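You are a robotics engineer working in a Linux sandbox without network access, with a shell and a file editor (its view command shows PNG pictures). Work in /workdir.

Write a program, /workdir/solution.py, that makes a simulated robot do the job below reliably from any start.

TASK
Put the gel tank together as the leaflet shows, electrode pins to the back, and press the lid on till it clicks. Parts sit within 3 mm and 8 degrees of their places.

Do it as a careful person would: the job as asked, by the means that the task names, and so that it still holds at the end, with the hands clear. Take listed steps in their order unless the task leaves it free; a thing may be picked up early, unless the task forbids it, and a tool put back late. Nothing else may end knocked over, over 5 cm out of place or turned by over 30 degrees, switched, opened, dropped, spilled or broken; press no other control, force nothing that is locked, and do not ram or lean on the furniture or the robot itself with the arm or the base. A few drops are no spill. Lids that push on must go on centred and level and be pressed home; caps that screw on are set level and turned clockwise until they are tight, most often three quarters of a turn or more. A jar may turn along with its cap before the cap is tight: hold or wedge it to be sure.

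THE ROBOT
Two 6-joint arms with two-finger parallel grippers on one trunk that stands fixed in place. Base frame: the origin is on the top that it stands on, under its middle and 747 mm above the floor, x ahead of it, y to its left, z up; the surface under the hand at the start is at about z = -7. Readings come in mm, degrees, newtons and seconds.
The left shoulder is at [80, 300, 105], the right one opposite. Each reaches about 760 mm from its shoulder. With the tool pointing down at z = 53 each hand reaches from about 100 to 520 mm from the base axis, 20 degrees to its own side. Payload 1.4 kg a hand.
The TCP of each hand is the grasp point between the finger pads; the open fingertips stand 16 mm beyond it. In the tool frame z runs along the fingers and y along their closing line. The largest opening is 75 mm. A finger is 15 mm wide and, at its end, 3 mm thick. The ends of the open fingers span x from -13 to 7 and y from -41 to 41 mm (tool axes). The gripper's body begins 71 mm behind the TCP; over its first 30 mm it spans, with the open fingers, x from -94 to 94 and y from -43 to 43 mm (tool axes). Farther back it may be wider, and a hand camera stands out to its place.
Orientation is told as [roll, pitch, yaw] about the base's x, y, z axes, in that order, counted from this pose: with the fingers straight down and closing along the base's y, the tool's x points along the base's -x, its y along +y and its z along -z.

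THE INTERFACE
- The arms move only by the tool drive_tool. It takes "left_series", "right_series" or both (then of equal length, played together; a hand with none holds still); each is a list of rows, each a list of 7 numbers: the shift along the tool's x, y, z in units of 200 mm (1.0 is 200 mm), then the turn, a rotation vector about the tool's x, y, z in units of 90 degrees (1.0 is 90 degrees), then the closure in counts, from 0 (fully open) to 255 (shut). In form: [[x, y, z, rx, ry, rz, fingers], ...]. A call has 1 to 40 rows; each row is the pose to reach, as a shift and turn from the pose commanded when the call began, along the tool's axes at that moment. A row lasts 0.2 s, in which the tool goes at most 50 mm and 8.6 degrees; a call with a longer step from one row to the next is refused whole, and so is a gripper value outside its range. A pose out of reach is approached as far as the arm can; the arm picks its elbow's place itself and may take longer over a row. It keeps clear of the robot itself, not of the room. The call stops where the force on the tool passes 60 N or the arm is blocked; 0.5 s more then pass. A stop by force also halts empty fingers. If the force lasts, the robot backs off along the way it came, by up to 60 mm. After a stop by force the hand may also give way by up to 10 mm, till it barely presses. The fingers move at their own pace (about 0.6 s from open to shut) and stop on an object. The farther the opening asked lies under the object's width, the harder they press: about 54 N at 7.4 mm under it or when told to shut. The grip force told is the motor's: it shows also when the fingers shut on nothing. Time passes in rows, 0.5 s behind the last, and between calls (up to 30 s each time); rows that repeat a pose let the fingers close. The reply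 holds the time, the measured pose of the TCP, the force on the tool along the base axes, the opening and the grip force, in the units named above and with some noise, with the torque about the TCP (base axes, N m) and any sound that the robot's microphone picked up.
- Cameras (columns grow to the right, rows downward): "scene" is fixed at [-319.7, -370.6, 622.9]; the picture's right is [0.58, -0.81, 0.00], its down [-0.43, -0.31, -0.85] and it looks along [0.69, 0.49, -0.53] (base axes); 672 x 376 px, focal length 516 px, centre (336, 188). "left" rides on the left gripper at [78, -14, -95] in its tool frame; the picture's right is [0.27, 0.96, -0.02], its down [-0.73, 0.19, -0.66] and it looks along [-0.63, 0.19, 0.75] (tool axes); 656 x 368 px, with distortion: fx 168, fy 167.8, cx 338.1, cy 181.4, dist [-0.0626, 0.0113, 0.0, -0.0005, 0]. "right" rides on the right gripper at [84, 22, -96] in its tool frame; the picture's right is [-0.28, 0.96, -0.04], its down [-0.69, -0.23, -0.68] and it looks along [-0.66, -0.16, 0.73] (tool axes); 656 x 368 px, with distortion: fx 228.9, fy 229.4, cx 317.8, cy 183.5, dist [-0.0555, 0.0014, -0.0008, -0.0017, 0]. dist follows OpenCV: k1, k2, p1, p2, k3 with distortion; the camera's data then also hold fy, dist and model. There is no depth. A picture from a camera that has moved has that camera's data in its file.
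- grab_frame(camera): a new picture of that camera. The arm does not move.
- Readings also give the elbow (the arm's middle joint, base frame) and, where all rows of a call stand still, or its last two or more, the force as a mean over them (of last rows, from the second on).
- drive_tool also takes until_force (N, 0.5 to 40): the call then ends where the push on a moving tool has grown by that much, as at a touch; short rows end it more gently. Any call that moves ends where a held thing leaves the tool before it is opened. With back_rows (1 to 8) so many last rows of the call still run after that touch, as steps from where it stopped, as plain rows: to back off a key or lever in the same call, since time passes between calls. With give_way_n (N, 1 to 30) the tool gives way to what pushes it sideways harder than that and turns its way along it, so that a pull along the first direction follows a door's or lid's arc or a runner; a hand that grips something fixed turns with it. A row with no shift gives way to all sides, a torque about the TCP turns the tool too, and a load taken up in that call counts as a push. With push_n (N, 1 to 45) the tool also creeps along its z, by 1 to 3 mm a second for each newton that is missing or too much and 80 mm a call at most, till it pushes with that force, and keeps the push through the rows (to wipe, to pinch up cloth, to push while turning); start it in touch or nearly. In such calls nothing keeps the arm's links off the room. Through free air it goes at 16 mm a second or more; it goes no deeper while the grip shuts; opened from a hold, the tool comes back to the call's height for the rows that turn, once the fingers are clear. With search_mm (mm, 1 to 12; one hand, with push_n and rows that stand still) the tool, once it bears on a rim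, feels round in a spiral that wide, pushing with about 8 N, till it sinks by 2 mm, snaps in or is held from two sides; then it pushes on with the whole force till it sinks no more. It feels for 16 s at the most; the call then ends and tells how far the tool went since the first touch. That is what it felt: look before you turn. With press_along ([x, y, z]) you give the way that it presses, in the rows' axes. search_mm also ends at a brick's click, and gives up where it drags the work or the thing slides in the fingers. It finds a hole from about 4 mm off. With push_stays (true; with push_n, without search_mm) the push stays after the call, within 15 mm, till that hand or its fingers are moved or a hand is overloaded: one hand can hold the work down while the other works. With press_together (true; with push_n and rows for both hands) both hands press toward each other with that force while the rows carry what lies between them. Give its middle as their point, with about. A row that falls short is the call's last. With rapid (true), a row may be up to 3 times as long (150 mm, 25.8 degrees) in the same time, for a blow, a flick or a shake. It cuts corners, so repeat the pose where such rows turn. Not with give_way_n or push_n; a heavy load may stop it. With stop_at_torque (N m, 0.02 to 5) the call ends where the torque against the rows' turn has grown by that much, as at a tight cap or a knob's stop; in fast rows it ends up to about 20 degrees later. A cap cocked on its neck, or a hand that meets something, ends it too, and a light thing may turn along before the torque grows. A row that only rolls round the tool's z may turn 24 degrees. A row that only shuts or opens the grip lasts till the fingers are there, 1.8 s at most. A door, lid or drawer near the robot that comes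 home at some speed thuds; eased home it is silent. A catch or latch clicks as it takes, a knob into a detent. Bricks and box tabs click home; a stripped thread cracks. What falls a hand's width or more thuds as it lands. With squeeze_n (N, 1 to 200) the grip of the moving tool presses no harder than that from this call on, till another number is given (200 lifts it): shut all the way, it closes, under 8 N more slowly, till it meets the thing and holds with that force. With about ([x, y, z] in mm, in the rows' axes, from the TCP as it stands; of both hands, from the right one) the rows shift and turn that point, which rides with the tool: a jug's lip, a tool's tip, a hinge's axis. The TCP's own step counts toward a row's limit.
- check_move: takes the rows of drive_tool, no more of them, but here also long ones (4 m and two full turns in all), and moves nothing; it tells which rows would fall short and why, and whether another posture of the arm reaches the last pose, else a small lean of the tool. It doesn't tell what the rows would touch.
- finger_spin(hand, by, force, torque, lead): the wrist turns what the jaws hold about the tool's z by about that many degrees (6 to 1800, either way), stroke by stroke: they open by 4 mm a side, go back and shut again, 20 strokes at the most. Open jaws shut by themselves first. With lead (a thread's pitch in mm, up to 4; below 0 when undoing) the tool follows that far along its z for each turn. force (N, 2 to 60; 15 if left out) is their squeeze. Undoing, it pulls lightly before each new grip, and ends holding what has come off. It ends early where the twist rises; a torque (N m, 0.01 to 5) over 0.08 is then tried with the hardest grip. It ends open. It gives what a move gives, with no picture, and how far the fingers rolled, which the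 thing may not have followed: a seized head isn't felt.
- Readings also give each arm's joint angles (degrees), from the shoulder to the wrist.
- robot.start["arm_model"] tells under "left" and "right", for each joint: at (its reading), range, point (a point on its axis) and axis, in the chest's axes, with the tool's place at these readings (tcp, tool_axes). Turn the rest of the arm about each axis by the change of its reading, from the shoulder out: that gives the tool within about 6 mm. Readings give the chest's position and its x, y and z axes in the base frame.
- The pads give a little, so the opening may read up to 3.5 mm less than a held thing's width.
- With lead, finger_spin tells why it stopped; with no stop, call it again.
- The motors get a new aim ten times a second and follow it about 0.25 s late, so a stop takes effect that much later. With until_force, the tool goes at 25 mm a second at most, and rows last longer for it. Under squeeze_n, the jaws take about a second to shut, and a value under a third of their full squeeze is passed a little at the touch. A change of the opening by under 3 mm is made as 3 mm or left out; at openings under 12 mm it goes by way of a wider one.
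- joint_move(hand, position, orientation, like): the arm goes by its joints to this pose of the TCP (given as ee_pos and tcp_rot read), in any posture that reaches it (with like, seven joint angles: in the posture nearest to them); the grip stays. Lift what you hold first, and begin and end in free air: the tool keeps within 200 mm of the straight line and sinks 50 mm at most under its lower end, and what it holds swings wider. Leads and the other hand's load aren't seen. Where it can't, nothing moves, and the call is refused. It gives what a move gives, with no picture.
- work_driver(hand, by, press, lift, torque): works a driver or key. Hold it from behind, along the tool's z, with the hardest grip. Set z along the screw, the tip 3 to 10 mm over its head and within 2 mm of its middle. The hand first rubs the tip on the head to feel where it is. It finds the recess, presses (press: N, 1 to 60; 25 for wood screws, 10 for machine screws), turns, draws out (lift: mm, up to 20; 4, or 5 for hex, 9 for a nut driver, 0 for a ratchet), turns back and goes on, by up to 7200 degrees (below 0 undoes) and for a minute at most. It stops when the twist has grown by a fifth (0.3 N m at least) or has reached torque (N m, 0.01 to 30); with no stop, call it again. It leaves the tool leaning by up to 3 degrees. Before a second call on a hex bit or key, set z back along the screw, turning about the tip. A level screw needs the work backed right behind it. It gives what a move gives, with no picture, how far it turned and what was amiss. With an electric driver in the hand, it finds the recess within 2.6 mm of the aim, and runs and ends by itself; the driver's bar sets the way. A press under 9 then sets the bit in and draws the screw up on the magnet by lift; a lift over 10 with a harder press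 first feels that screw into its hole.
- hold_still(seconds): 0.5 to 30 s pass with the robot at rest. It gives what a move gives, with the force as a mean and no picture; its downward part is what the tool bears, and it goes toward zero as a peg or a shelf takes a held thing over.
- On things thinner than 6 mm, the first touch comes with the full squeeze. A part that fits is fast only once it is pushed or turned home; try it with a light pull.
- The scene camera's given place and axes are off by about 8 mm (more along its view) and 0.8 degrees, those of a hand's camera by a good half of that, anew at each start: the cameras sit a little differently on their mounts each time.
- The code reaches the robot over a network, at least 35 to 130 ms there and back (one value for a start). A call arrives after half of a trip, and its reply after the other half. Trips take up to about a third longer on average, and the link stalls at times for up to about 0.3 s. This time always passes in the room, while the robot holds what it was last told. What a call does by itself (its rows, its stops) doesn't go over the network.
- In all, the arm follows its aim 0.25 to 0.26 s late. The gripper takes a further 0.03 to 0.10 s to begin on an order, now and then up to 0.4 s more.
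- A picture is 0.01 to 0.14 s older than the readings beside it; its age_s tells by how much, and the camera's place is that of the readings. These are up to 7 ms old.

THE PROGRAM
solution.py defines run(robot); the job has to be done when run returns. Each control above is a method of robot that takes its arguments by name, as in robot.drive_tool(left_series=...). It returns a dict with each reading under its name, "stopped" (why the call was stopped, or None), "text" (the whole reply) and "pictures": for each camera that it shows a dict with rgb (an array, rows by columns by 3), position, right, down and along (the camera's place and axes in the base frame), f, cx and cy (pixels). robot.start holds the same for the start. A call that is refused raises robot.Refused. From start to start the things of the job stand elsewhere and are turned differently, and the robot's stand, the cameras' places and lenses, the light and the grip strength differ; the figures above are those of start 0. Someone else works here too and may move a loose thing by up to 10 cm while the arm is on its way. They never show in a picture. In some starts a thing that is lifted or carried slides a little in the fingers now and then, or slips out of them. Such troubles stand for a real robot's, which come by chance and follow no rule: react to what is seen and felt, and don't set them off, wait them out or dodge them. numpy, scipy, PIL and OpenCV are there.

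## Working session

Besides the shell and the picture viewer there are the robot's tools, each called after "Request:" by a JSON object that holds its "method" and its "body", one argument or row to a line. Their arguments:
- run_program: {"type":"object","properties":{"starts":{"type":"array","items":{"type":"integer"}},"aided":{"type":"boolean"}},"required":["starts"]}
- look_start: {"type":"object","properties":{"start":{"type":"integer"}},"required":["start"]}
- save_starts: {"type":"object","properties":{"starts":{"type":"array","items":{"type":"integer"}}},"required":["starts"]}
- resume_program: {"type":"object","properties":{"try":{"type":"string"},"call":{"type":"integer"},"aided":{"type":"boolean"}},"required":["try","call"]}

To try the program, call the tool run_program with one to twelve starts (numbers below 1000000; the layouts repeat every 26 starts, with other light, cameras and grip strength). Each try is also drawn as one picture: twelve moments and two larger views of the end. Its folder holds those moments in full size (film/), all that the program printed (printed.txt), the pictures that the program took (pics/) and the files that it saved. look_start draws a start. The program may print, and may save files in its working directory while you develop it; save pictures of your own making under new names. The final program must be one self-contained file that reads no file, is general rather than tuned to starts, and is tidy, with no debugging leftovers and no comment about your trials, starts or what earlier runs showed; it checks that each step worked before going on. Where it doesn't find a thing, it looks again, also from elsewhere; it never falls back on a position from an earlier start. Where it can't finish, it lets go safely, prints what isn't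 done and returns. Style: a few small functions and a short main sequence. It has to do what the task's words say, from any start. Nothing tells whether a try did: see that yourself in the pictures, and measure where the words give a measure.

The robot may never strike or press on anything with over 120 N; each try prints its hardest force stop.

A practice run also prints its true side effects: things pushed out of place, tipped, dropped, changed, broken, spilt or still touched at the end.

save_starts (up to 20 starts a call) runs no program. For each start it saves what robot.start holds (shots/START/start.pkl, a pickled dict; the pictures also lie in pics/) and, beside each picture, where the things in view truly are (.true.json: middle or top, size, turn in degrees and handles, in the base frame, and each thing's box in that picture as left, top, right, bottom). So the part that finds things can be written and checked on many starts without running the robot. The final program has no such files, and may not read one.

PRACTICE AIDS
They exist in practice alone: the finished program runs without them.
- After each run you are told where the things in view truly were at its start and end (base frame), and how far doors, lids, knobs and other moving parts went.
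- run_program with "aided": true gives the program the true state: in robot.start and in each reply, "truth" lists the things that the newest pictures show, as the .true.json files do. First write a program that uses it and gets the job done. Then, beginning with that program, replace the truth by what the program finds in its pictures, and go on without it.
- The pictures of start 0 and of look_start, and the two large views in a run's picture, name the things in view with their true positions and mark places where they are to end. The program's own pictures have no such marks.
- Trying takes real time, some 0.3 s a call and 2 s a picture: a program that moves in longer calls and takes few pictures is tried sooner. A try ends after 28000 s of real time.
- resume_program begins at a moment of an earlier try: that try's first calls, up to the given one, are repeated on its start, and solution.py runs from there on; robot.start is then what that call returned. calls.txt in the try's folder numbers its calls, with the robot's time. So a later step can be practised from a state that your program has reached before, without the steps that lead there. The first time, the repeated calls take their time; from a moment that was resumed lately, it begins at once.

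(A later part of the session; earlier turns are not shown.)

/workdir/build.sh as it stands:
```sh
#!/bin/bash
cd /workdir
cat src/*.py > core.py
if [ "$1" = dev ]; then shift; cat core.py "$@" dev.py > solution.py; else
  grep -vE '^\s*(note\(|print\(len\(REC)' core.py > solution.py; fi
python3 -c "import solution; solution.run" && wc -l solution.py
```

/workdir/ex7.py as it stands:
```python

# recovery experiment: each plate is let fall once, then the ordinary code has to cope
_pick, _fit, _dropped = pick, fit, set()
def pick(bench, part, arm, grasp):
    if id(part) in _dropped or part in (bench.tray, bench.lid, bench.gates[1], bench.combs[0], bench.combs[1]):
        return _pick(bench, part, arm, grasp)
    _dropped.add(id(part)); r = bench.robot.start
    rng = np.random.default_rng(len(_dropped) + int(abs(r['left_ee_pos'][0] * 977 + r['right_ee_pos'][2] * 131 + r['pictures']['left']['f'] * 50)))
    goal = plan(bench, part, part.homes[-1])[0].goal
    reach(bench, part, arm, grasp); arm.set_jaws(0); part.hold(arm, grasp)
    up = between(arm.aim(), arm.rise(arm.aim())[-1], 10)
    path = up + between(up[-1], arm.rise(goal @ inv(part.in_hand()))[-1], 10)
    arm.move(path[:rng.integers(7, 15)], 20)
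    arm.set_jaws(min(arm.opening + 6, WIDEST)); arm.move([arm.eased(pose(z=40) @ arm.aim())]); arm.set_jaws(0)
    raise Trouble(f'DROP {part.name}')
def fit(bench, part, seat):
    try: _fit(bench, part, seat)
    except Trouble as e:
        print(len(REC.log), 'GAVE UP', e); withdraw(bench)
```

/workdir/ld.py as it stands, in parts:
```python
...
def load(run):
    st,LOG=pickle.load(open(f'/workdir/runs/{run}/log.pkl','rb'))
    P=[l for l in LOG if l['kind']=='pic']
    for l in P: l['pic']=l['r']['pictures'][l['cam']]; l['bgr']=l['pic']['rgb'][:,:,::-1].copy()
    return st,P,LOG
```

Request:
{"method": "run_program", "body": {
  "starts": [79,82,85,86,87,91,92,93,96,97,101,102]
}}

```text
start 79: the program ran to its end; ended at 596 s after 374 calls; force stops 0; side effects: none; picture: runs/020_start79/film.png
truly, at the start (base frame, mm): black electrode middle [271.0, 164.0, 39.0], turned -89.0 degrees; red electrode middle [439.0, -193.0, 39.0], turned -97.0 degrees; gel casting tray middle [442.0, 290.0, 15.0], turned 105.0 degrees; casting gate middle [303.0, -160.0, 23.0], turned 91.0 degrees; casting gate middle [304.0, -195.0, 23.0], turned -88.0 degrees; yellow gel comb middle [323.0, 226.0, 24.0], turned -88.0 degrees; green gel comb middle [322.0, 290.0, 24.0], turned 91.0 degrees; orange gel comb middle [322.0, 258.0, 24.0], turned 91.0 degrees; gel tank lid middle [381.0, -332.0, 18.0], turned 135.0 degrees; teal lab t-shirt middle [418.0, 489.0, 38.0], its own corners (two of the hem, then the upper outer ends) [[429.0, 395.0, -2.0], [399.0, 499.0, -4.0], [549.0, 411.0, 6.0], [360.0, 419.0, -4.0]], the middle of its top edge [447.0, 600.0, -1.0], 12% lying open; gel tank middle [358.0, -5.0, 36.0], turned -89.0 degrees; gel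 tank kit board middle [358.0, -5.0, 11.0], turned -89.0 degrees; gel tank leaflet middle [635.0, -49.0, 127.0], turned -88.0 degrees
truly, at the end (base frame, mm): black electrode middle [356.0, 86.0, 47.0], turned -89.0 degrees; red electrode middle [360.0, -94.0, 47.0], turned -88.0 degrees; gel casting tray middle [358.0, -5.0, 40.0], turned 91.0 degrees; casting gate middle [359.0, -56.0, 48.0], turned 91.0 degrees; casting gate middle [356.0, 46.0, 48.0], turned -89.0 degrees; yellow gel comb middle [357.0, 20.0, 49.0], turned -88.0 degrees; green gel comb middle [358.0, -5.0, 49.0], turned 92.0 degrees; orange gel comb middle [358.0, -31.0, 49.0], turned 92.0 degrees; gel tank lid middle [358.0, -4.0, 79.0], turned -89.0 degrees; teal lab t-shirt middle [418.0, 489.0, 38.0], its own corners (two of the hem, then the upper outer ends) [[429.0, 395.0, -2.0], [399.0, 499.0, -4.0], [549.0, 411.0, 6.0], [360.0, 419.0, -4.0]], the middle of its top edge [447.0, 600.0, -1.0], 12% lying open; gel tank middle [358.0, -4.0, 36.0], turned -89.0 degrees
The tank is together and the lid has clicked.

start 82: the program ran to its end; ended at 609 s after 377 calls; force stops 0; side effects: none; picture: runs/020_start82/film.png
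truly, at the start (base frame, mm): black electrode middle [454.0, -266.0, 38.0], turned 103.0 degrees; red electrode middle [266.0, 97.0, 38.0], turned -80.0 degrees; gel casting tray middle [418.0, 155.0, 14.0], turned 38.0 degrees; casting gate middle [312.0, -244.0, 22.0], turned 96.0 degrees; casting gate middle [315.0, -279.0, 22.0], turned 96.0 degrees; yellow gel comb middle [298.0, 172.0, 22.0], turned -84.0 degrees; green gel comb middle [301.0, 140.0, 22.0], turned -84.0 degrees; orange gel comb middle [295.0, 204.0, 22.0], turned 96.0 degrees; gel tank lid middle [370.0, -372.0, 17.0], turned -179.0 degrees; teal lab t-shirt middle [375.0, 411.0, 37.0], its own corners (two of the hem, then the upper outer ends) [[393.0, 319.0, -3.0], [355.0, 420.0, -5.0], [512.0, 344.0, 5.0], [323.0, 337.0, -6.0]], the middle of its top edge [396.0, 524.0, -2.0], 12% lying open; gel tank middle [354.0, -86.0, 34.0], turned -84.0 degrees; gel tank kit board middle [354.0, -86.0, 10.0], turned -84.0 degrees; gel tank leaflet middle [622.0, -58.0, 126.0], turned -84.0 degrees
truly, at the end (base frame, mm): black electrode middle [344.0, 3.0, 46.0], turned -84.0 degrees; red electrode middle [363.0, -174.0, 46.0], turned -84.0 degrees; gel casting tray middle [354.0, -86.0, 39.0], turned -84.0 degrees; casting gate middle [348.0, -36.0, 47.0], turned 96.0 degrees; casting gate middle [359.0, -136.0, 47.0], turned 96.0 degrees; yellow gel comb middle [351.0, -61.0, 48.0], turned -84.0 degrees; green gel comb middle [354.0, -86.0, 48.0], turned -84.0 degrees; orange gel comb middle [356.0, -112.0, 48.0], turned -84.0 degrees; gel tank lid middle [354.0, -86.0, 78.0], turned -84.0 degrees; teal lab t-shirt middle [375.0, 411.0, 37.0], its own corners (two of the hem, then the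 upper outer ends) [[393.0, 319.0, -3.0], [355.0, 420.0, -5.0], [512.0, 344.0, 5.0], [323.0, 337.0, -6.0]], the middle of its top edge [396.0, 524.0, -2.0], 12% lying open; gel tank middle [354.0, -86.0, 34.0], turned -84.0 degrees; gel tank kit board middle [354.0, -86.0, 10.0], turned -84.0 degrees
The tank is together and the lid has clicked.

start 85: the program ran to its end; ended at 624 s after 383 calls; force stops 0; side effects: none; picture: runs/020_start85/film.png
truly, at the start (base frame, mm): black electrode middle [416.0, -263.0, 38.0], turned 83.0 degrees; red electrode middle [294.0, 78.0, 38.0], turned 86.0 degrees; gel casting tray middle [490.0, 194.0, 14.0], turned 158.0 degrees; casting gate middle [276.0, -228.0, 22.0], turned 83.0 degrees; casting gate middle [272.0, -263.0, 22.0], turned 83.0 degrees; yellow gel comb middle [352.0, 154.0, 22.0], turned 83.0 degrees; green gel comb middle [356.0, 186.0, 22.0], turned 83.0 degrees; orange gel comb middle [360.0, 219.0, 22.0], turned -97.0 degrees; gel tank lid middle [398.0, -408.0, 17.0], turned -127.0 degrees; teal lab t-shirt middle [484.0, 398.0, 36.0], its own corners (two of the hem, then the upper outer ends) [[481.0, 304.0, -4.0], [467.0, 411.0, -5.0], [603.0, 303.0, 5.0], [417.0, 337.0, -6.0]], the middle of its top edge [529.0, 504.0, -3.0], 12% lying open; gel tank middle [353.0, -81.0, 34.0], turned -97.0 degrees; gel tank kit board middle [353.0, -81.0, 10.0], turned -97.0 degrees; gel tank leaflet middle [621.0, -114.0, 126.0], turned -97.0 degrees
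truly, at the end (base frame, mm): black electrode middle [364.0, 9.0, 46.0], turned -96.0 degrees; red electrode middle [342.0, -171.0, 46.0], turned -98.0 degrees; gel casting tray middle [353.0, -81.0, 39.0], turned 83.0 degrees; casting gate middle [347.0, -132.0, 47.0], turned 83.0 degrees; casting gate middle [359.0, -30.0, 47.0], turned 83.0 degrees; yellow gel comb middle [356.0, -56.0, 48.0], turned 84.0 degrees; green gel comb middle [353.0, -81.0, 48.0], turned 83.0 degrees; orange gel comb middle [349.0, -107.0, 48.0], turned -97.0 degrees; gel tank lid middle [353.0, -81.0, 79.0], turned -97.0 degrees; teal lab t-shirt middle [484.0, 398.0, 36.0], its own corners (two of the hem, then the upper outer ends) [[481.0, 304.0, -4.0], [467.0, 411.0, -5.0], [603.0, 303.0, 5.0], [417.0, 337.0, -6.0]], the middle of its top edge [529.0, 504.0, -3.0], 12% lying open; gel tank middle [353.0, -81.0, 34.0], turned -97.0 degrees; gel tank kit board middle [353.0, -81.0, 10.0], turned -97.0 degrees
The tank is together and the lid has clicked.

start 86: the program ran to its end; ended at 604 s after 365 calls; force stops 0; side effects: none; picture: runs/020_start86/film.png
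truly, at the start (base frame, mm): black electrode middle [416.0, -259.0, 43.0], turned 83.0 degrees; red electrode middle [292.0, 88.0, 43.0], turned 72.0 degrees; gel casting tray middle [538.0, 234.0, 20.0], turned -150.0 degrees; casting gate middle [279.0, -244.0, 27.0], turned 83.0 degrees; yellow gel comb middle [358.0, 192.0, 28.0], turned -97.0 degrees; green gel comb middle [354.0, 160.0, 28.0], turned -97.0 degrees; orange gel comb middle [361.0, 223.0, 28.0], turned 83.0 degrees; gel tank lid middle [327.0, -344.0, 23.0], turned 174.0 degrees; teal lab t-shirt middle [485.0, 413.0, 43.0], its own corners (two of the hem, then the upper outer ends) [[482.0, 319.0, 3.0], [467.0, 426.0, 1.0], [604.0, 318.0, 11.0], [418.0, 352.0, 1.0]], the middle of its top edge [529.0, 519.0, 4.0], 12% lying open; gel tank middle [357.0, -67.0, 40.0], turned -97.0 degrees; gel tank kit board middle [357.0, -67.0, 16.0], turned -97.0 degrees; gel tank leaflet middle [625.0, -102.0, 132.0], turned -98.0 degrees
truly, at the end (base frame, mm): black electrode middle [367.0, 19.0, 51.0], turned -97.0 degrees; red electrode middle [347.0, -154.0, 51.0], turned -97.0 degrees; gel casting tray middle [357.0, -67.0, 44.0], turned 84.0 degrees; casting gate middle [362.0, -18.0, 52.0], turned 84.0 degrees; casting gate middle [351.0, -117.0, 52.0], turned 84.0 degrees; yellow gel comb middle [359.0, -42.0, 53.0], turned -96.0 degrees; green gel comb middle [356.0, -67.0, 53.0], turned -96.0 degrees; orange gel comb middle [353.0, -92.0, 53.0], turned 84.0 degrees; gel tank lid middle [357.0, -67.0, 82.0], turned -96.0 degrees; teal lab t-shirt middle [485.0, 413.0, 43.0], its own corners (two of the hem, then the upper outer ends) [[482.0, 319.0, 3.0], [467.0, 426.0, 1.0], [604.0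, 318.0, 11.0], [418.0, 352.0, 1.0]], the middle of its top edge [529.0, 519.0, 4.0], 12% lying open; gel tank middle [357.0, -67.0, 40.0], turned -97.0 degrees; gel tank kit board middle [357.0, -67.0, 16.0], turned -97.0 degrees
The tank is together and the lid has clicked.

start 87: the program ran to its end; ended at 616 s after 385 calls; force stops 0; side effects: none; picture: runs/020_start87/film.png
truly, at the start (base frame, mm): black electrode middle [264.0, 84.0, 45.0], turned -91.0 degrees; red electrode middle [432.0, -260.0, 45.0], turned 89.0 degrees; gel casting tray middle [446.0, 214.0, 20.0], turned 37.0 degrees; casting gate middle [289.0, -242.0, 28.0], turned 90.0 degrees; casting gate middle [289.0, -278.0, 28.0], turned -90.0 degrees; yellow gel comb middle [318.0, 177.0, 29.0], turned -90.0 degrees; green gel comb middle [318.0, 210.0, 29.0], turned 90.0 degrees; orange gel comb middle [318.0, 145.0, 29.0], turned -90.0 degrees; gel tank lid middle [396.0, -411.0, 22.0], turned -176.0 degrees; teal lab t-shirt middle [419.0, 404.0, 43.0], its own corners (two of the hem, then the upper outer ends) [[428.0, 310.0, 3.0], [400.0, 415.0, 1.0], [548.0, 324.0, 11.0], [360.0, 335.0, 1.0]], the middle of its top edge [451.0, 514.0, 4.0], 12% lying open; gel tank middle [348.0, -88.0, 41.0], turned -90.0 degrees; gel tank kit board middle [348.0, -88.0, 16.0], turned -90.0 degrees; gel tank leaflet middle [618.0, -87.0, 132.0], turned -90.0 degrees
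truly, at the end (base frame, mm): black electrode middle [348.0, 3.0, 53.0], turned -90.0 degrees; red electrode middle [349.0, -178.0, 53.0], turned -90.0 degrees; gel casting tray middle [348.0, -88.0, 46.0], turned -90.0 degrees; casting gate middle [348.0, -138.0, 54.0], turned 90.0 degrees; casting gate middle [349.0, -36.0, 54.0], turned -90.0 degrees; yellow gel comb middle [348.0, -62.0, 54.0], turned -90.0 degrees; green gel comb middle [349.0, -88.0, 54.0], turned 90.0 degrees; orange gel comb middle [348.0, -113.0, 54.0], turned -90.0 degrees; gel tank lid middle [348.0, -88.0, 85.0], turned -90.0 degrees; teal lab t-shirt middle [419.0, 404.0, 43.0], its own corners (two of the hem, then the upper outer ends) [[428.0, 311.0, 3.0], [400.0, 415.0, 1.0], [548.0, 324.0, 12.0], [360.0, 335.0, 1.0]], the middle of its top edge [451.0, 514.0, 4.0], 12% lying open; gel tank middle [348.0, -88.0, 41.0], turned -90.0 degrees; gel tank kit board middle [348.0, -88.0, 16.0], turned -90.0 degrees
The tank is together and the lid has clicked.

start 91: the program ran to its end; ended at 615 s after 381 calls; force stops 0; side effects: none; picture: runs/020_start91/film.png
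truly, at the start (base frame, mm): black electrode middle [439.0, -189.0, 43.0], turned 97.0 degrees; red electrode middle [259.0, 129.0, 43.0], turned 91.0 degrees; gel casting tray middle [412.0, 197.0, 19.0], turned 102.0 degrees; casting gate middle [289.0, -192.0, 27.0], turned 91.0 degrees; casting gate middle [289.0, -227.0, 27.0], turned 91.0 degrees; yellow gel comb middle [312.0, 189.0, 27.0], turned 91.0 degrees; green gel comb middle [311.0, 253.0, 27.0], turned -89.0 degrees; orange gel comb middle [311.0, 221.0, 27.0], turned -89.0 degrees; gel tank lid middle [386.0, -370.0, 22.0], turned -131.0 degrees; teal lab t-shirt middle [409.0, 454.0, 42.0], its own corners (two of the hem, then the upper outer ends) [[418.0, 360.0, 2.0], [390.0, 464.0, 0.0], [539.0, 375.0, 10.0], [350.0, 384.0, -1.0]], the middle of its top edge [439.0, 564.0, 3.0], 12% lying open; gel tank middle [344.0, -39.0, 39.0], turned -89.0 degrees; gel tank kit board middle [344.0, -39.0, 15.0], turned -89.0 degrees; gel tank leaflet middle [616.0, -57.0, 131.0], turned -91.0 degrees
truly, at the end (base frame, mm): black electrode middle [343.0, 50.0, 51.0], turned -89.0 degrees; red electrode middle [346.0, -128.0, 51.0], turned -90.0 degrees; gel casting tray middle [344.0, -39.0, 44.0], turned 91.0 degrees; casting gate middle [345.0, -90.0, 52.0], turned 92.0 degrees; casting gate middle [343.0, 12.0, 52.0], turned 91.0 degrees; yellow gel comb middle [343.0, -14.0, 52.0], turned 92.0 degrees; green gel comb middle [344.0, -39.0, 52.0], turned -89.0 degrees; orange gel comb middle [345.0, -64.0, 52.0], turned -89.0 degrees; gel tank lid middle [345.0, -39.0, 82.0], turned -89.0 degrees; teal lab t-shirt middle [409.0, 454.0, 42.0], its own corners (two of the hem, then the upper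 outer ends) [[418.0, 360.0, 2.0], [390.0, 464.0, 0.0], [539.0, 375.0, 10.0], [350.0, 384.0, -1.0]], the middle of its top edge [439.0, 564.0, 3.0], 12% lying open; gel tank middle [345.0, -39.0, 39.0], turned -89.0 degrees; gel tank kit board middle [344.0, -39.0, 15.0], turned -89.0 degrees
The tank is together and the lid has clicked.

start 92: the program ran to its end; ended at 724 s after 441 calls; force stops 0; side effects: none; picture: runs/020_start92/film.png
truly, at the start (base frame, mm): black electrode middle [272.0, 82.0, 44.0], turned 78.0 degrees; red electrode middle [415.0, -299.0, 44.0], turned 86.0 degrees; gel casting tray middle [418.0, 159.0, 19.0], turned 92.0 degrees; casting gate middle [272.0, -272.0, 27.0], turned 86.0 degrees; casting gate middle [270.0, -307.0, 27.0], turned 86.0 degrees; yellow gel comb middle [329.0, 115.0, 27.0], turned 86.0 degrees; green gel comb middle [331.0, 148.0, 27.0], turned 86.0 degrees; orange gel comb middle [334.0, 180.0, 27.0], turned 86.0 degrees; gel tank lid middle [364.0, -454.0, 22.0], turned 30.0 degrees; teal lab t-shirt middle [449.0, 365.0, 42.0], its own corners (two of the hem, then the upper outer ends) [[450.0, 271.0, 1.0], [431.0, 377.0, 0.0], [572.0, 276.0, 10.0], [385.0, 301.0, -1.0]], the middle of its top edge [488.0, 473.0, 2.0], 12% lying open; gel tank middle [343.0, -121.0, 40.0], turned -94.0 degrees; gel tank kit board middle [343.0, -121.0, 15.0], turned -94.0 degrees; gel tank leaflet middle [614.0, -133.0, 131.0], turned -92.0 degrees
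truly, at the end (base frame, mm): black electrode middle [349.0, -30.0, 52.0], turned -94.0 degrees; red electrode middle [336.0, -212.0, 52.0], turned -94.0 degrees; gel casting tray middle [343.0, -121.0, 45.0], turned 86.0 degrees; casting gate middle [346.0, -69.0, 53.0], turned 86.0 degrees; casting gate middle [340.0, -172.0, 53.0], turned 86.0 degrees; yellow gel comb middle [344.0, -95.0, 53.0], turned 87.0 degrees; green gel comb middle [343.0, -120.0, 53.0], turned 87.0 degrees; orange gel comb middle [341.0, -146.0, 53.0], turned 86.0 degrees; gel tank lid middle [343.0, -121.0, 84.0], turned -94.0 degrees; teal lab t-shirt middle [449.0, 365.0, 42.0], its own corners (two of the hem, then the upper outer ends) [[450.0, 271.0, 2.0], [431.0, 377.0, 0.0], [572.0, 276.0, 10.0], [385.0, 301.0, -1.0]], the middle of its top edge [488.0, 473.0, 2.0], 12% lying open; gel tank middle [343.0, -121.0, 40.0], turned -94.0 degrees; gel tank kit board middle [343.0, -121.0, 15.0], turned -94.0 degrees
The tank is together and the lid has clicked.

start 93: the program ran to its end; ended at 600 s after 362 calls; force stops 0; side effects: none; picture: runs/020_start93/film.png
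truly, at the start (base frame, mm): black electrode middle [254.0, 68.0, 35.0], turned 88.0 degrees; red electrode middle [409.0, -282.0, 35.0], turned 88.0 degrees; gel casting tray middle [423.0, 157.0, 11.0], turned -115.0 degrees; casting gate middle [267.0, -259.0, 19.0], turned 88.0 degrees; casting gate middle [266.0, -295.0, 19.0], turned 88.0 degrees; yellow gel comb middle [310.0, 126.0, 19.0], turned 88.0 degrees; green gel comb middle [313.0, 191.0, 19.0], turned 88.0 degrees; orange gel comb middle [311.0, 159.0, 19.0], turned 88.0 degrees; gel tank lid middle [361.0, -425.0, 14.0], turned -101.0 degrees; teal lab t-shirt middle [421.0, 382.0, 33.0], its own corners (two of the hem, then the upper outer ends) [[426.0, 288.0, -6.0], [403.0, 393.0, -8.0], [547.0, 297.0, 2.0], [359.0, 315.0, -9.0]], the middle of its top edge [457.0, 491.0, -5.0], 12% lying open; gel tank middle [332.0, -107.0, 32.0], turned -92.0 degrees; gel tank kit board middle [332.0, -107.0, 7.0], turned -92.0 degrees; gel tank leaflet middle [603.0, -120.0, 123.0], turned -91.0 degrees
truly, at the end (base frame, mm): black electrode middle [335.0, -17.0, 43.0], turned -92.0 degrees; red electrode middle [329.0, -198.0, 43.0], turned -92.0 degrees; gel casting tray middle [332.0, -107.0, 36.0], turned 88.0 degrees; casting gate middle [334.0, -56.0, 44.0], turned 88.0 degrees; casting gate middle [331.0, -158.0, 44.0], turned 88.0 degrees; yellow gel comb middle [333.0, -82.0, 45.0], turned 88.0 degrees; green gel comb middle [332.0, -107.0, 45.0], turned 88.0 degrees; orange gel comb middle [331.0, -132.0, 45.0], turned -92.0 degrees; gel tank lid middle [332.0, -107.0, 75.0], turned -92.0 degrees; teal lab t-shirt middle [421.0, 382.0, 33.0], its own corners (two of the hem, then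 the upper outer ends) [[426.0, 288.0, -6.0], [403.0, 393.0, -8.0], [547.0, 297.0, 2.0], [359.0, 315.0, -9.0]], the middle of its top edge [457.0, 491.0, -5.0], 12% lying open; gel tank middle [332.0, -107.0, 32.0], turned -92.0 degrees; gel tank kit board middle [332.0, -107.0, 7.0], turned -92.0 degrees
The tank is together and the lid has clicked.

start 96: the program ran to its end; ended at 633 s after 377 calls; force stops 0; side effects: none; picture: runs/020_start96/film.png
truly, at the start (base frame, mm): black electrode middle [429.0, -232.0, 37.0], turned 84.0 degrees; red electrode middle [297.0, 131.0, 37.0], turned 84.0 degrees; gel casting tray middle [503.0, 260.0, 12.0], turned -98.0 degrees; casting gate middle [288.0, -199.0, 20.0], turned 84.0 degrees; casting gate middle [284.0, -235.0, 20.0], turned 84.0 degrees; yellow gel comb middle [358.0, 187.0, 21.0], turned 84.0 degrees; green gel comb middle [364.0, 252.0, 21.0], turned 84.0 degrees; orange gel comb middle [361.0, 219.0, 21.0], turned 84.0 degrees; gel tank lid middle [293.0, -357.0, 16.0], turned 157.0 degrees; teal lab t-shirt middle [486.0, 432.0, 35.0], its own corners (two of the hem, then the upper outer ends) [[484.0, 337.0, -5.0], [468.0, 444.0, -7.0], [606.0, 338.0, 3.0], [419.0, 369.0, -8.0]], the middle of its top edge [529.0, 538.0, -4.0], 12% lying open; gel tank middle [363.0, -50.0, 33.0], turned -96.0 degrees; gel tank kit board middle [363.0, -50.0, 8.0], turned -96.0 degrees; gel tank leaflet middle [626.0, -113.0, 124.0], turned -96.0 degrees
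truly, at the end (base frame, mm): black electrode middle [374.0, 41.0, 45.0], turned -97.0 degrees; red electrode middle [354.0, -140.0, 45.0], turned -96.0 degrees; gel casting tray middle [364.0, -49.0, 38.0], turned 84.0 degrees; casting gate middle [369.0, 2.0, 46.0], turned 84.0 degrees; casting gate middle [359.0, -101.0, 46.0], turned 85.0 degrees; yellow gel comb middle [366.0, -24.0, 47.0], turned 85.0 degrees; green gel comb middle [364.0, -49.0, 47.0], turned 85.0 degrees; orange gel comb middle [361.0, -75.0, 47.0], turned 84.0 degrees; gel tank lid middle [364.0, -50.0, 77.0], turned -96.0 degrees; teal lab t-shirt middle [486.0, 432.0, 35.0], its own corners (two of the hem, then the upper outer ends) [[484.0, 337.0, -5.0], [468.0, 444.0, -7.0], [606.0, 338.0, 3.0], [419.0, 369.0, -8.0]], the middle of its top edge [529.0, 538.0, -4.0], 12% lying open; gel tank middle [364.0, -50.0, 33.0], turned -96.0 degrees; gel tank kit board middle [363.0, -50.0, 8.0], turned -96.0 degrees
The tank is together and the lid has clicked.

start 97: the program ran to its end; ended at 670 s after 410 calls; force stops 0; side effects: none; picture: runs/020_start97/film.png
truly, at the start (base frame, mm): black electrode middle [258.0, 81.0, 41.0], turned 96.0 degrees; red electrode middle [446.0, -211.0, 41.0], turned 93.0 degrees; gel casting tray middle [455.0, 179.0, 18.0], turned 103.0 degrees; casting gate middle [312.0, -227.0, 26.0], turned 96.0 degrees; casting gate middle [315.0, -260.0, 26.0], turned 96.0 degrees; yellow gel comb middle [298.0, 206.0, 26.0], turned 96.0 degrees; green gel comb middle [304.0, 144.0, 26.0], turned 96.0 degrees; orange gel comb middle [301.0, 175.0, 26.0], turned -84.0 degrees; gel tank lid middle [444.0, -387.0, 19.0],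 turned 9.0 degrees; teal lab t-shirt middle [378.0, 422.0, 42.0], its own corners (two of the hem, then the upper outer ends) [[395.0, 330.0, 2.0], [358.0, 431.0, 0.0], [514.0, 354.0, 10.0], [325.0, 348.0, -1.0]], the middle of its top edge [399.0, 535.0, 3.0], 12% lying open; gel tank middle [353.0, -74.0, 38.0], turned -84.0 degrees; gel tank kit board middle [353.0, -74.0, 14.0], turned -84.0 degrees; gel tank leaflet middle [631.0, -66.0, 131.0], turned -85.0 degrees
truly, at the end (base frame, mm): black electrode middle [345.0, 12.0, 49.0], turned -84.0 degrees; red electrode middle [362.0, -160.0, 49.0], turned -84.0 degrees; gel casting tray middle [353.0, -74.0, 42.0], turned 96.0 degrees; casting gate middle [348.0, -26.0, 50.0], turned 96.0 degrees; casting gate middle [358.0, -123.0, 50.0], turned 95.0 degrees; yellow gel comb middle [351.0, -50.0, 51.0], turned 97.0 degrees; green gel comb middle [353.0, -74.0, 51.0], turned 96.0 degrees; orange gel comb middle [356.0, -98.0, 51.0], turned -84.0 degrees; gel tank lid middle [353.0, -74.0, 80.0], turned -85.0 degrees; teal lab t-shirt middle [378.0, 422.0, 42.0], its own corners (two of the hem, then the upper outer ends) [[395.0, 330.0, 2.0], [358.0, 431.0, 0.0], [514.0, 354.0, 10.0], [325.0, 348.0, -1.0]], the middle of its top edge [399.0, 535.0, 3.0], 12% lying open; gel tank middle [353.0, -74.0, 38.0], turned -84.0 degrees; gel tank kit board middle [353.0, -74.0, 14.0], turned -84.0 degrees
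The tank is together and the lid has clicked.

start 101: the program ran to its end; ended at 715 s after 435 calls; force stops 0; side effects: none; picture: runs/020_start101/film.png
truly, at the start (base frame, mm): black electrode middle [445.0, -163.0, 46.0], turned 94.0 degrees; red electrode middle [267.0, 194.0, 46.0], turned 93.0 degrees; gel casting tray middle [479.0, 346.0, 21.0], turned 2.0 degrees; casting gate middle [312.0, -136.0, 29.0], turned 93.0 degrees; casting gate middle [314.0, -172.0, 29.0], turned 93.0 degrees; yellow gel comb middle [319.0, 259.0, 29.0], turned 93.0 degrees; green gel comb middle [315.0, 324.0, 29.0], turned 93.0 degrees; orange gel comb middle [317.0, 291.0, 29.0], turned 93.0 degrees; gel tank lid middle [387.0, -262.0, 24.0], turned -177.0 degrees; teal lab t-shirt middle [406.0, 519.0, 43.0], its own corners (two of the hem, then the upper outer ends) [[419.0, 426.0, 3.0], [387.0, 529.0, 1.0], [539.0, 447.0, 12.0], [350.0, 447.0, 1.0]], the middle of its top edge [431.0, 631.0, 4.0], 12% lying open; gel tank middle [362.0, 24.0, 42.0], turned -87.0 degrees; gel tank kit board middle [362.0, 24.0, 17.0], turned -87.0 degrees; gel tank leaflet middle [636.0, 24.0, 132.0], turned -87.0 degrees
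truly, at the end (base frame, mm): black electrode middle [358.0, 116.0, 54.0], turned -87.0 degrees; red electrode middle [368.0, -68.0, 54.0], turned -87.0 degrees; gel casting tray middle [363.0, 25.0, 47.0], turned -86.0 degrees; casting gate middle [360.0, 76.0, 55.0], turned 93.0 degrees; casting gate middle [366.0, -27.0, 55.0], turned 94.0 degrees; yellow gel comb middle [361.0, 50.0, 55.0], turned 94.0 degrees; green gel comb middle [363.0, 24.0, 55.0], turned 94.0 degrees; orange gel comb middle [365.0, -2.0, 55.0], turned 94.0 degrees; gel tank lid middle [362.0, 24.0, 86.0], turned -87.0 degrees; teal lab t-shirt middle [406.0, 519.0, 43.0], its own corners (two of the hem, then the upper outer ends) [[419.0, 426.0, 3.0], [387.0, 529.0, 1.0], [539.0, 447.0, 12.0], [350.0, 447.0, 1.0]], the middle of its top edge [431.0, 631.0, 4.0], 12% lying open; gel tank middle [362.0, 24.0, 42.0], turned -87.0 degrees; gel tank kit board middle [362.0, 24.0, 17.0], turned -87.0 degrees
The tank is together and the lid has clicked.

start 102: the program ran to its end; ended at 654 s after 389 calls; force stops 0; side effects: none; picture: runs/020_start102/film.png
truly, at the start (base frame, mm): black electrode middle [277.0, 155.0, 44.0], turned 91.0 degrees; red electrode middle [448.0, -183.0, 44.0], turned 91.0 degrees; gel casting tray middle [508.0, 272.0, 20.0], turned 161.0 degrees; casting gate middle [307.0, -168.0, 28.0], turned 91.0 degrees; casting gate middle [307.0, -203.0, 28.0], turned 91.0 degrees; yellow gel comb middle [329.0, 215.0, 29.0], turned -89.0 degrees; green gel comb middle [328.0, 280.0, 29.0], turned 91.0 degrees; orange gel comb middle [329.0, 247.0, 29.0], turned 91.0 degrees; gel tank lid middle [375.0, -295.0, 24.0], turned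 177.0 degrees; teal lab t-shirt middle [427.0, 478.0, 43.0], its own corners (two of the hem, then the upper outer ends) [[436.0, 385.0, 3.0], [408.0, 489.0, 1.0], [557.0, 400.0, 12.0], [368.0, 409.0, 1.0]], the middle of its top edge [457.0, 589.0, 4.0], 12% lying open; gel tank middle [362.0, -14.0, 41.0], turned -89.0 degrees; gel tank kit board middle [362.0, -14.0, 16.0], turned -89.0 degrees; gel tank leaflet middle [627.0, -26.0, 132.0], turned -89.0 degrees
truly, at the end (base frame, mm): black electrode middle [361.0, 75.0, 52.0], turned -89.0 degrees; red electrode middle [364.0, -104.0, 52.0], turned -89.0 degrees; gel casting tray middle [362.0, -14.0, 45.0], turned 91.0 degrees; casting gate middle [364.0, -65.0, 53.0], turned 91.0 degrees; casting gate middle [361.0, 36.0, 53.0], turned 91.0 degrees; yellow gel comb middle [361.0, 11.0, 54.0], turned -88.0 degrees; green gel comb middle [363.0, -14.0, 54.0], turned 92.0 degrees; orange gel comb middle [363.0, -39.0, 54.0], turned 91.0 degrees; gel tank lid middle [363.0, -14.0, 84.0], turned -89.0 degrees; teal lab t-shirt middle [427.0, 478.0, 43.0], its own corners (two of the hem, then the upper outer ends) [[436.0, 385.0, 3.0], [408.0, 489.0, 1.0], [557.0, 400.0, 12.0], [368.0, 409.0, 1.0]], the middle of its top edge [457.0, 589.0, 4.0], 12% lying open; gel tank middle [363.0, -14.0, 41.0], turned -89.0 degrees; gel tank kit board middle [362.0, -15.0, 16.0], turned -89.0 degrees
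The tank is together and the lid has clicked.
```

View /workdir/runs/020_start92/film.png

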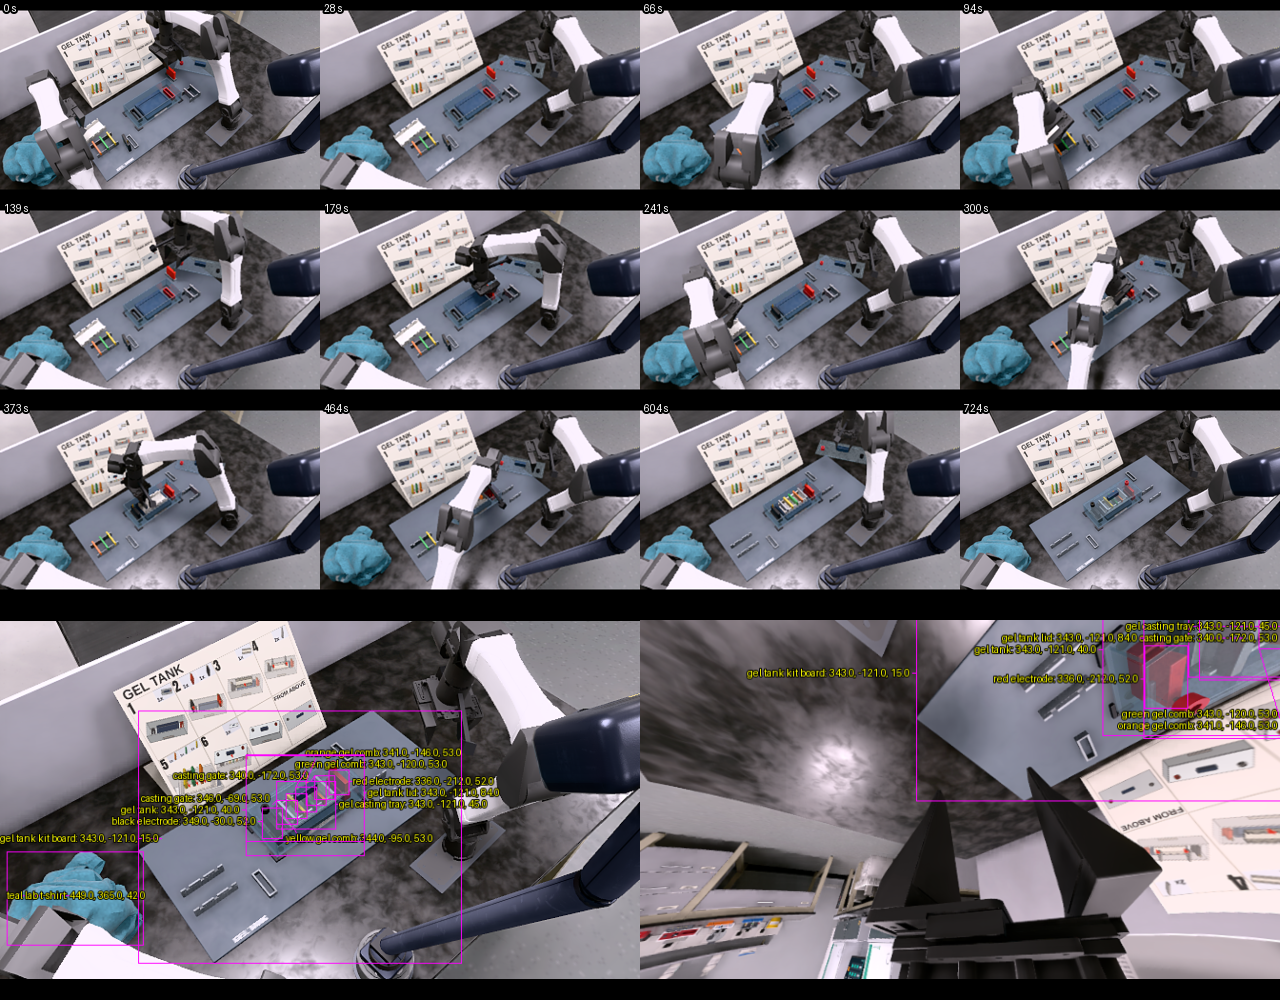

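```bash
cd /workdir; ls runs/020_start92 runs/020_start92/film; python3 - <<'E'
import cv2,numpy as np,json,glob
ims=[]
for s in (0,5,9,23):
    im=cv2.imread(f'shots/{s}/pics/000_scene.png'); t=json.load(open(f'shots/{s}/pics/000_scene.true.json'))
    t=t['things'] if isinstance(t,dict) else t
    b=[x for x in t if 'leaflet' in x['name']][0]; k=[k for k in b if 'box' in k][0]; l,tp,r,bt=map(int,b[k])
    ims.append(cv2.resize(im[max(tp,0):bt,l:r],(900,800),interpolation=cv2.INTER_CUBIC))
cv2.imwrite('/tmp/l.png',np.vstack([np.hstack(ims[:2]),np.hstack(ims[2:])]))
E
```

```text
--
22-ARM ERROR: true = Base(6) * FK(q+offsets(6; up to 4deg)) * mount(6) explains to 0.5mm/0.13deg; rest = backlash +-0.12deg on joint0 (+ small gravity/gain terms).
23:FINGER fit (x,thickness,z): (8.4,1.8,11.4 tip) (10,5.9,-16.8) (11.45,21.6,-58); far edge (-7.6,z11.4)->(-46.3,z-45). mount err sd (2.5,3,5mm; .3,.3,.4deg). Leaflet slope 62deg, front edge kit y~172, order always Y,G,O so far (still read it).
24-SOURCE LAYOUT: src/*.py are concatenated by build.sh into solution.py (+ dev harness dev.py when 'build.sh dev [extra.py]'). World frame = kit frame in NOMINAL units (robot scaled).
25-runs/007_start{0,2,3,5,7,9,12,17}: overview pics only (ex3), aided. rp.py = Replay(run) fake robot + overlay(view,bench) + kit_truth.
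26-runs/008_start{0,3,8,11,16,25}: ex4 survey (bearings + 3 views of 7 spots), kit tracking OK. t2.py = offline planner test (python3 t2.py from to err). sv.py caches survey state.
--
42-after 018: joint clip+resync, sag clip, eased on joints 1-3, shun(), set_aside, back_off, closed-jaw room, plan(least), side rests. t24.py 0|1 = offline plans for all fallen poses. run 019 = real flow 52,54,55,57,58,62,63,64,68,69,72,74
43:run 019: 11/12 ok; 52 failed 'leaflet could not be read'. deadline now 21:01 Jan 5
44:- src020: leaflet fix + tidy; clean build run 020 on 79,82,85,86,87,91,92,93,96,97,101,102
runs/020_start92:
calls.txt
film
film.png
pics
printed.txt
solution.py

runs/020_start92/film:
00_0s.png
01_28s.png
02_66s.png
03_94s.png
04_139s.png
05_179s.png
06_241s.png
07_300s.png
08_373s.png
09_464s.png
10_604s.png
11_724s.png
```

View /tmp/l.png

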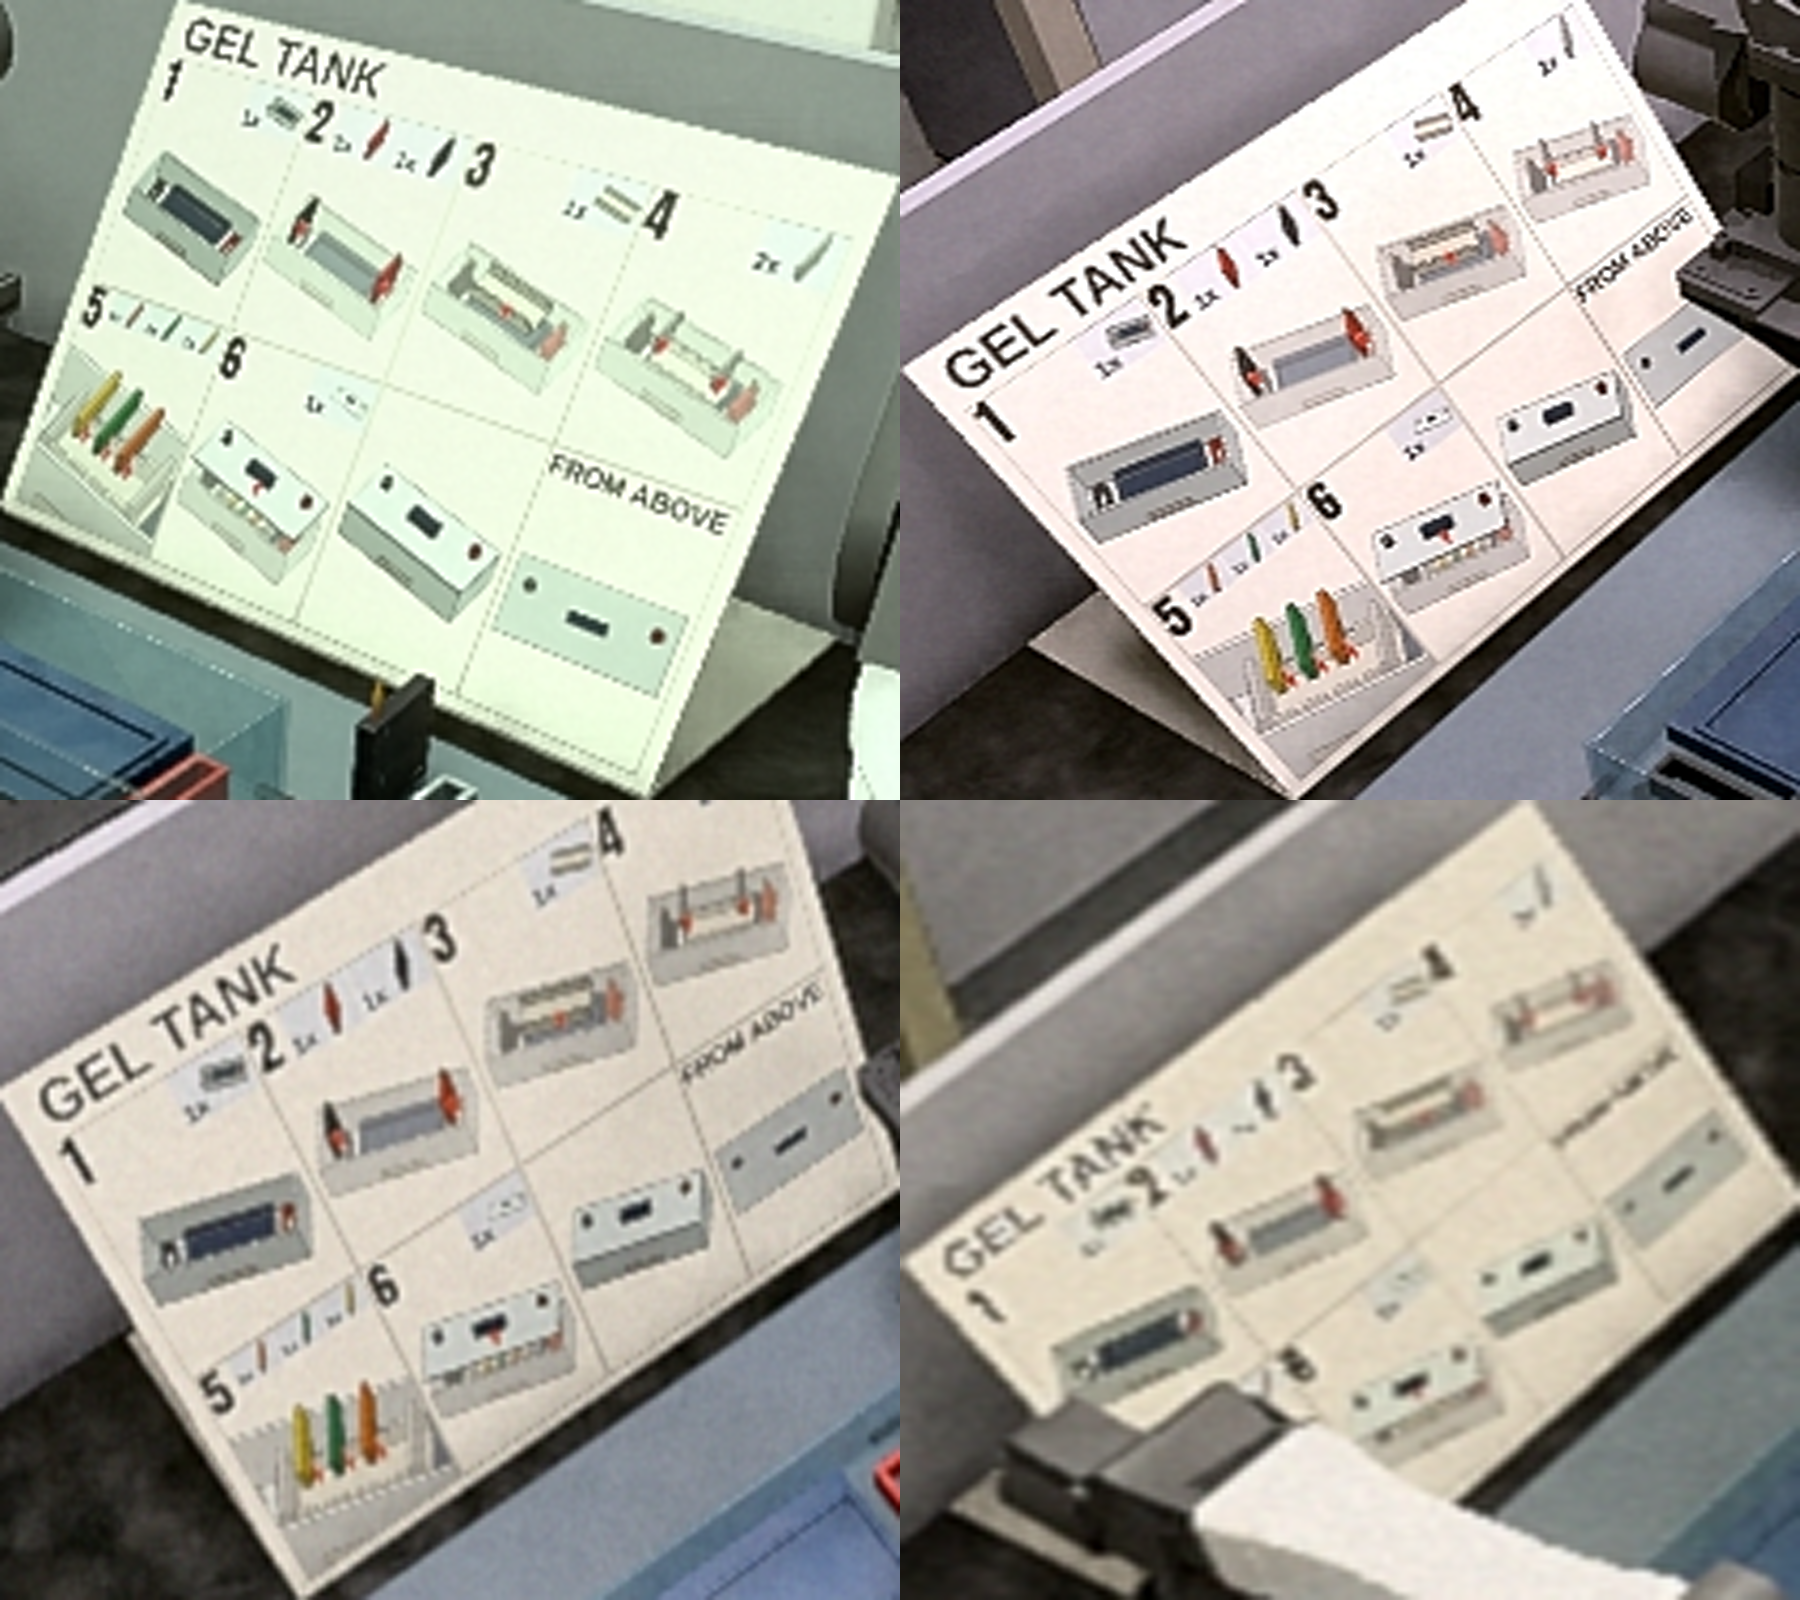

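```bash
cd /workdir; grep -h -i -E "thud|knock" runs/020_*/calls.txt | head; head -5 runs/020_start92/calls.txt; ./build.sh dev ex7.py
```

```text
1 1.0 s drive_tool
2 1.7 s drive_tool
3 3.1 s drive_tool
4 3.2 s grab_frame
5 5.3 s drive_tool
1519 solution.py
```

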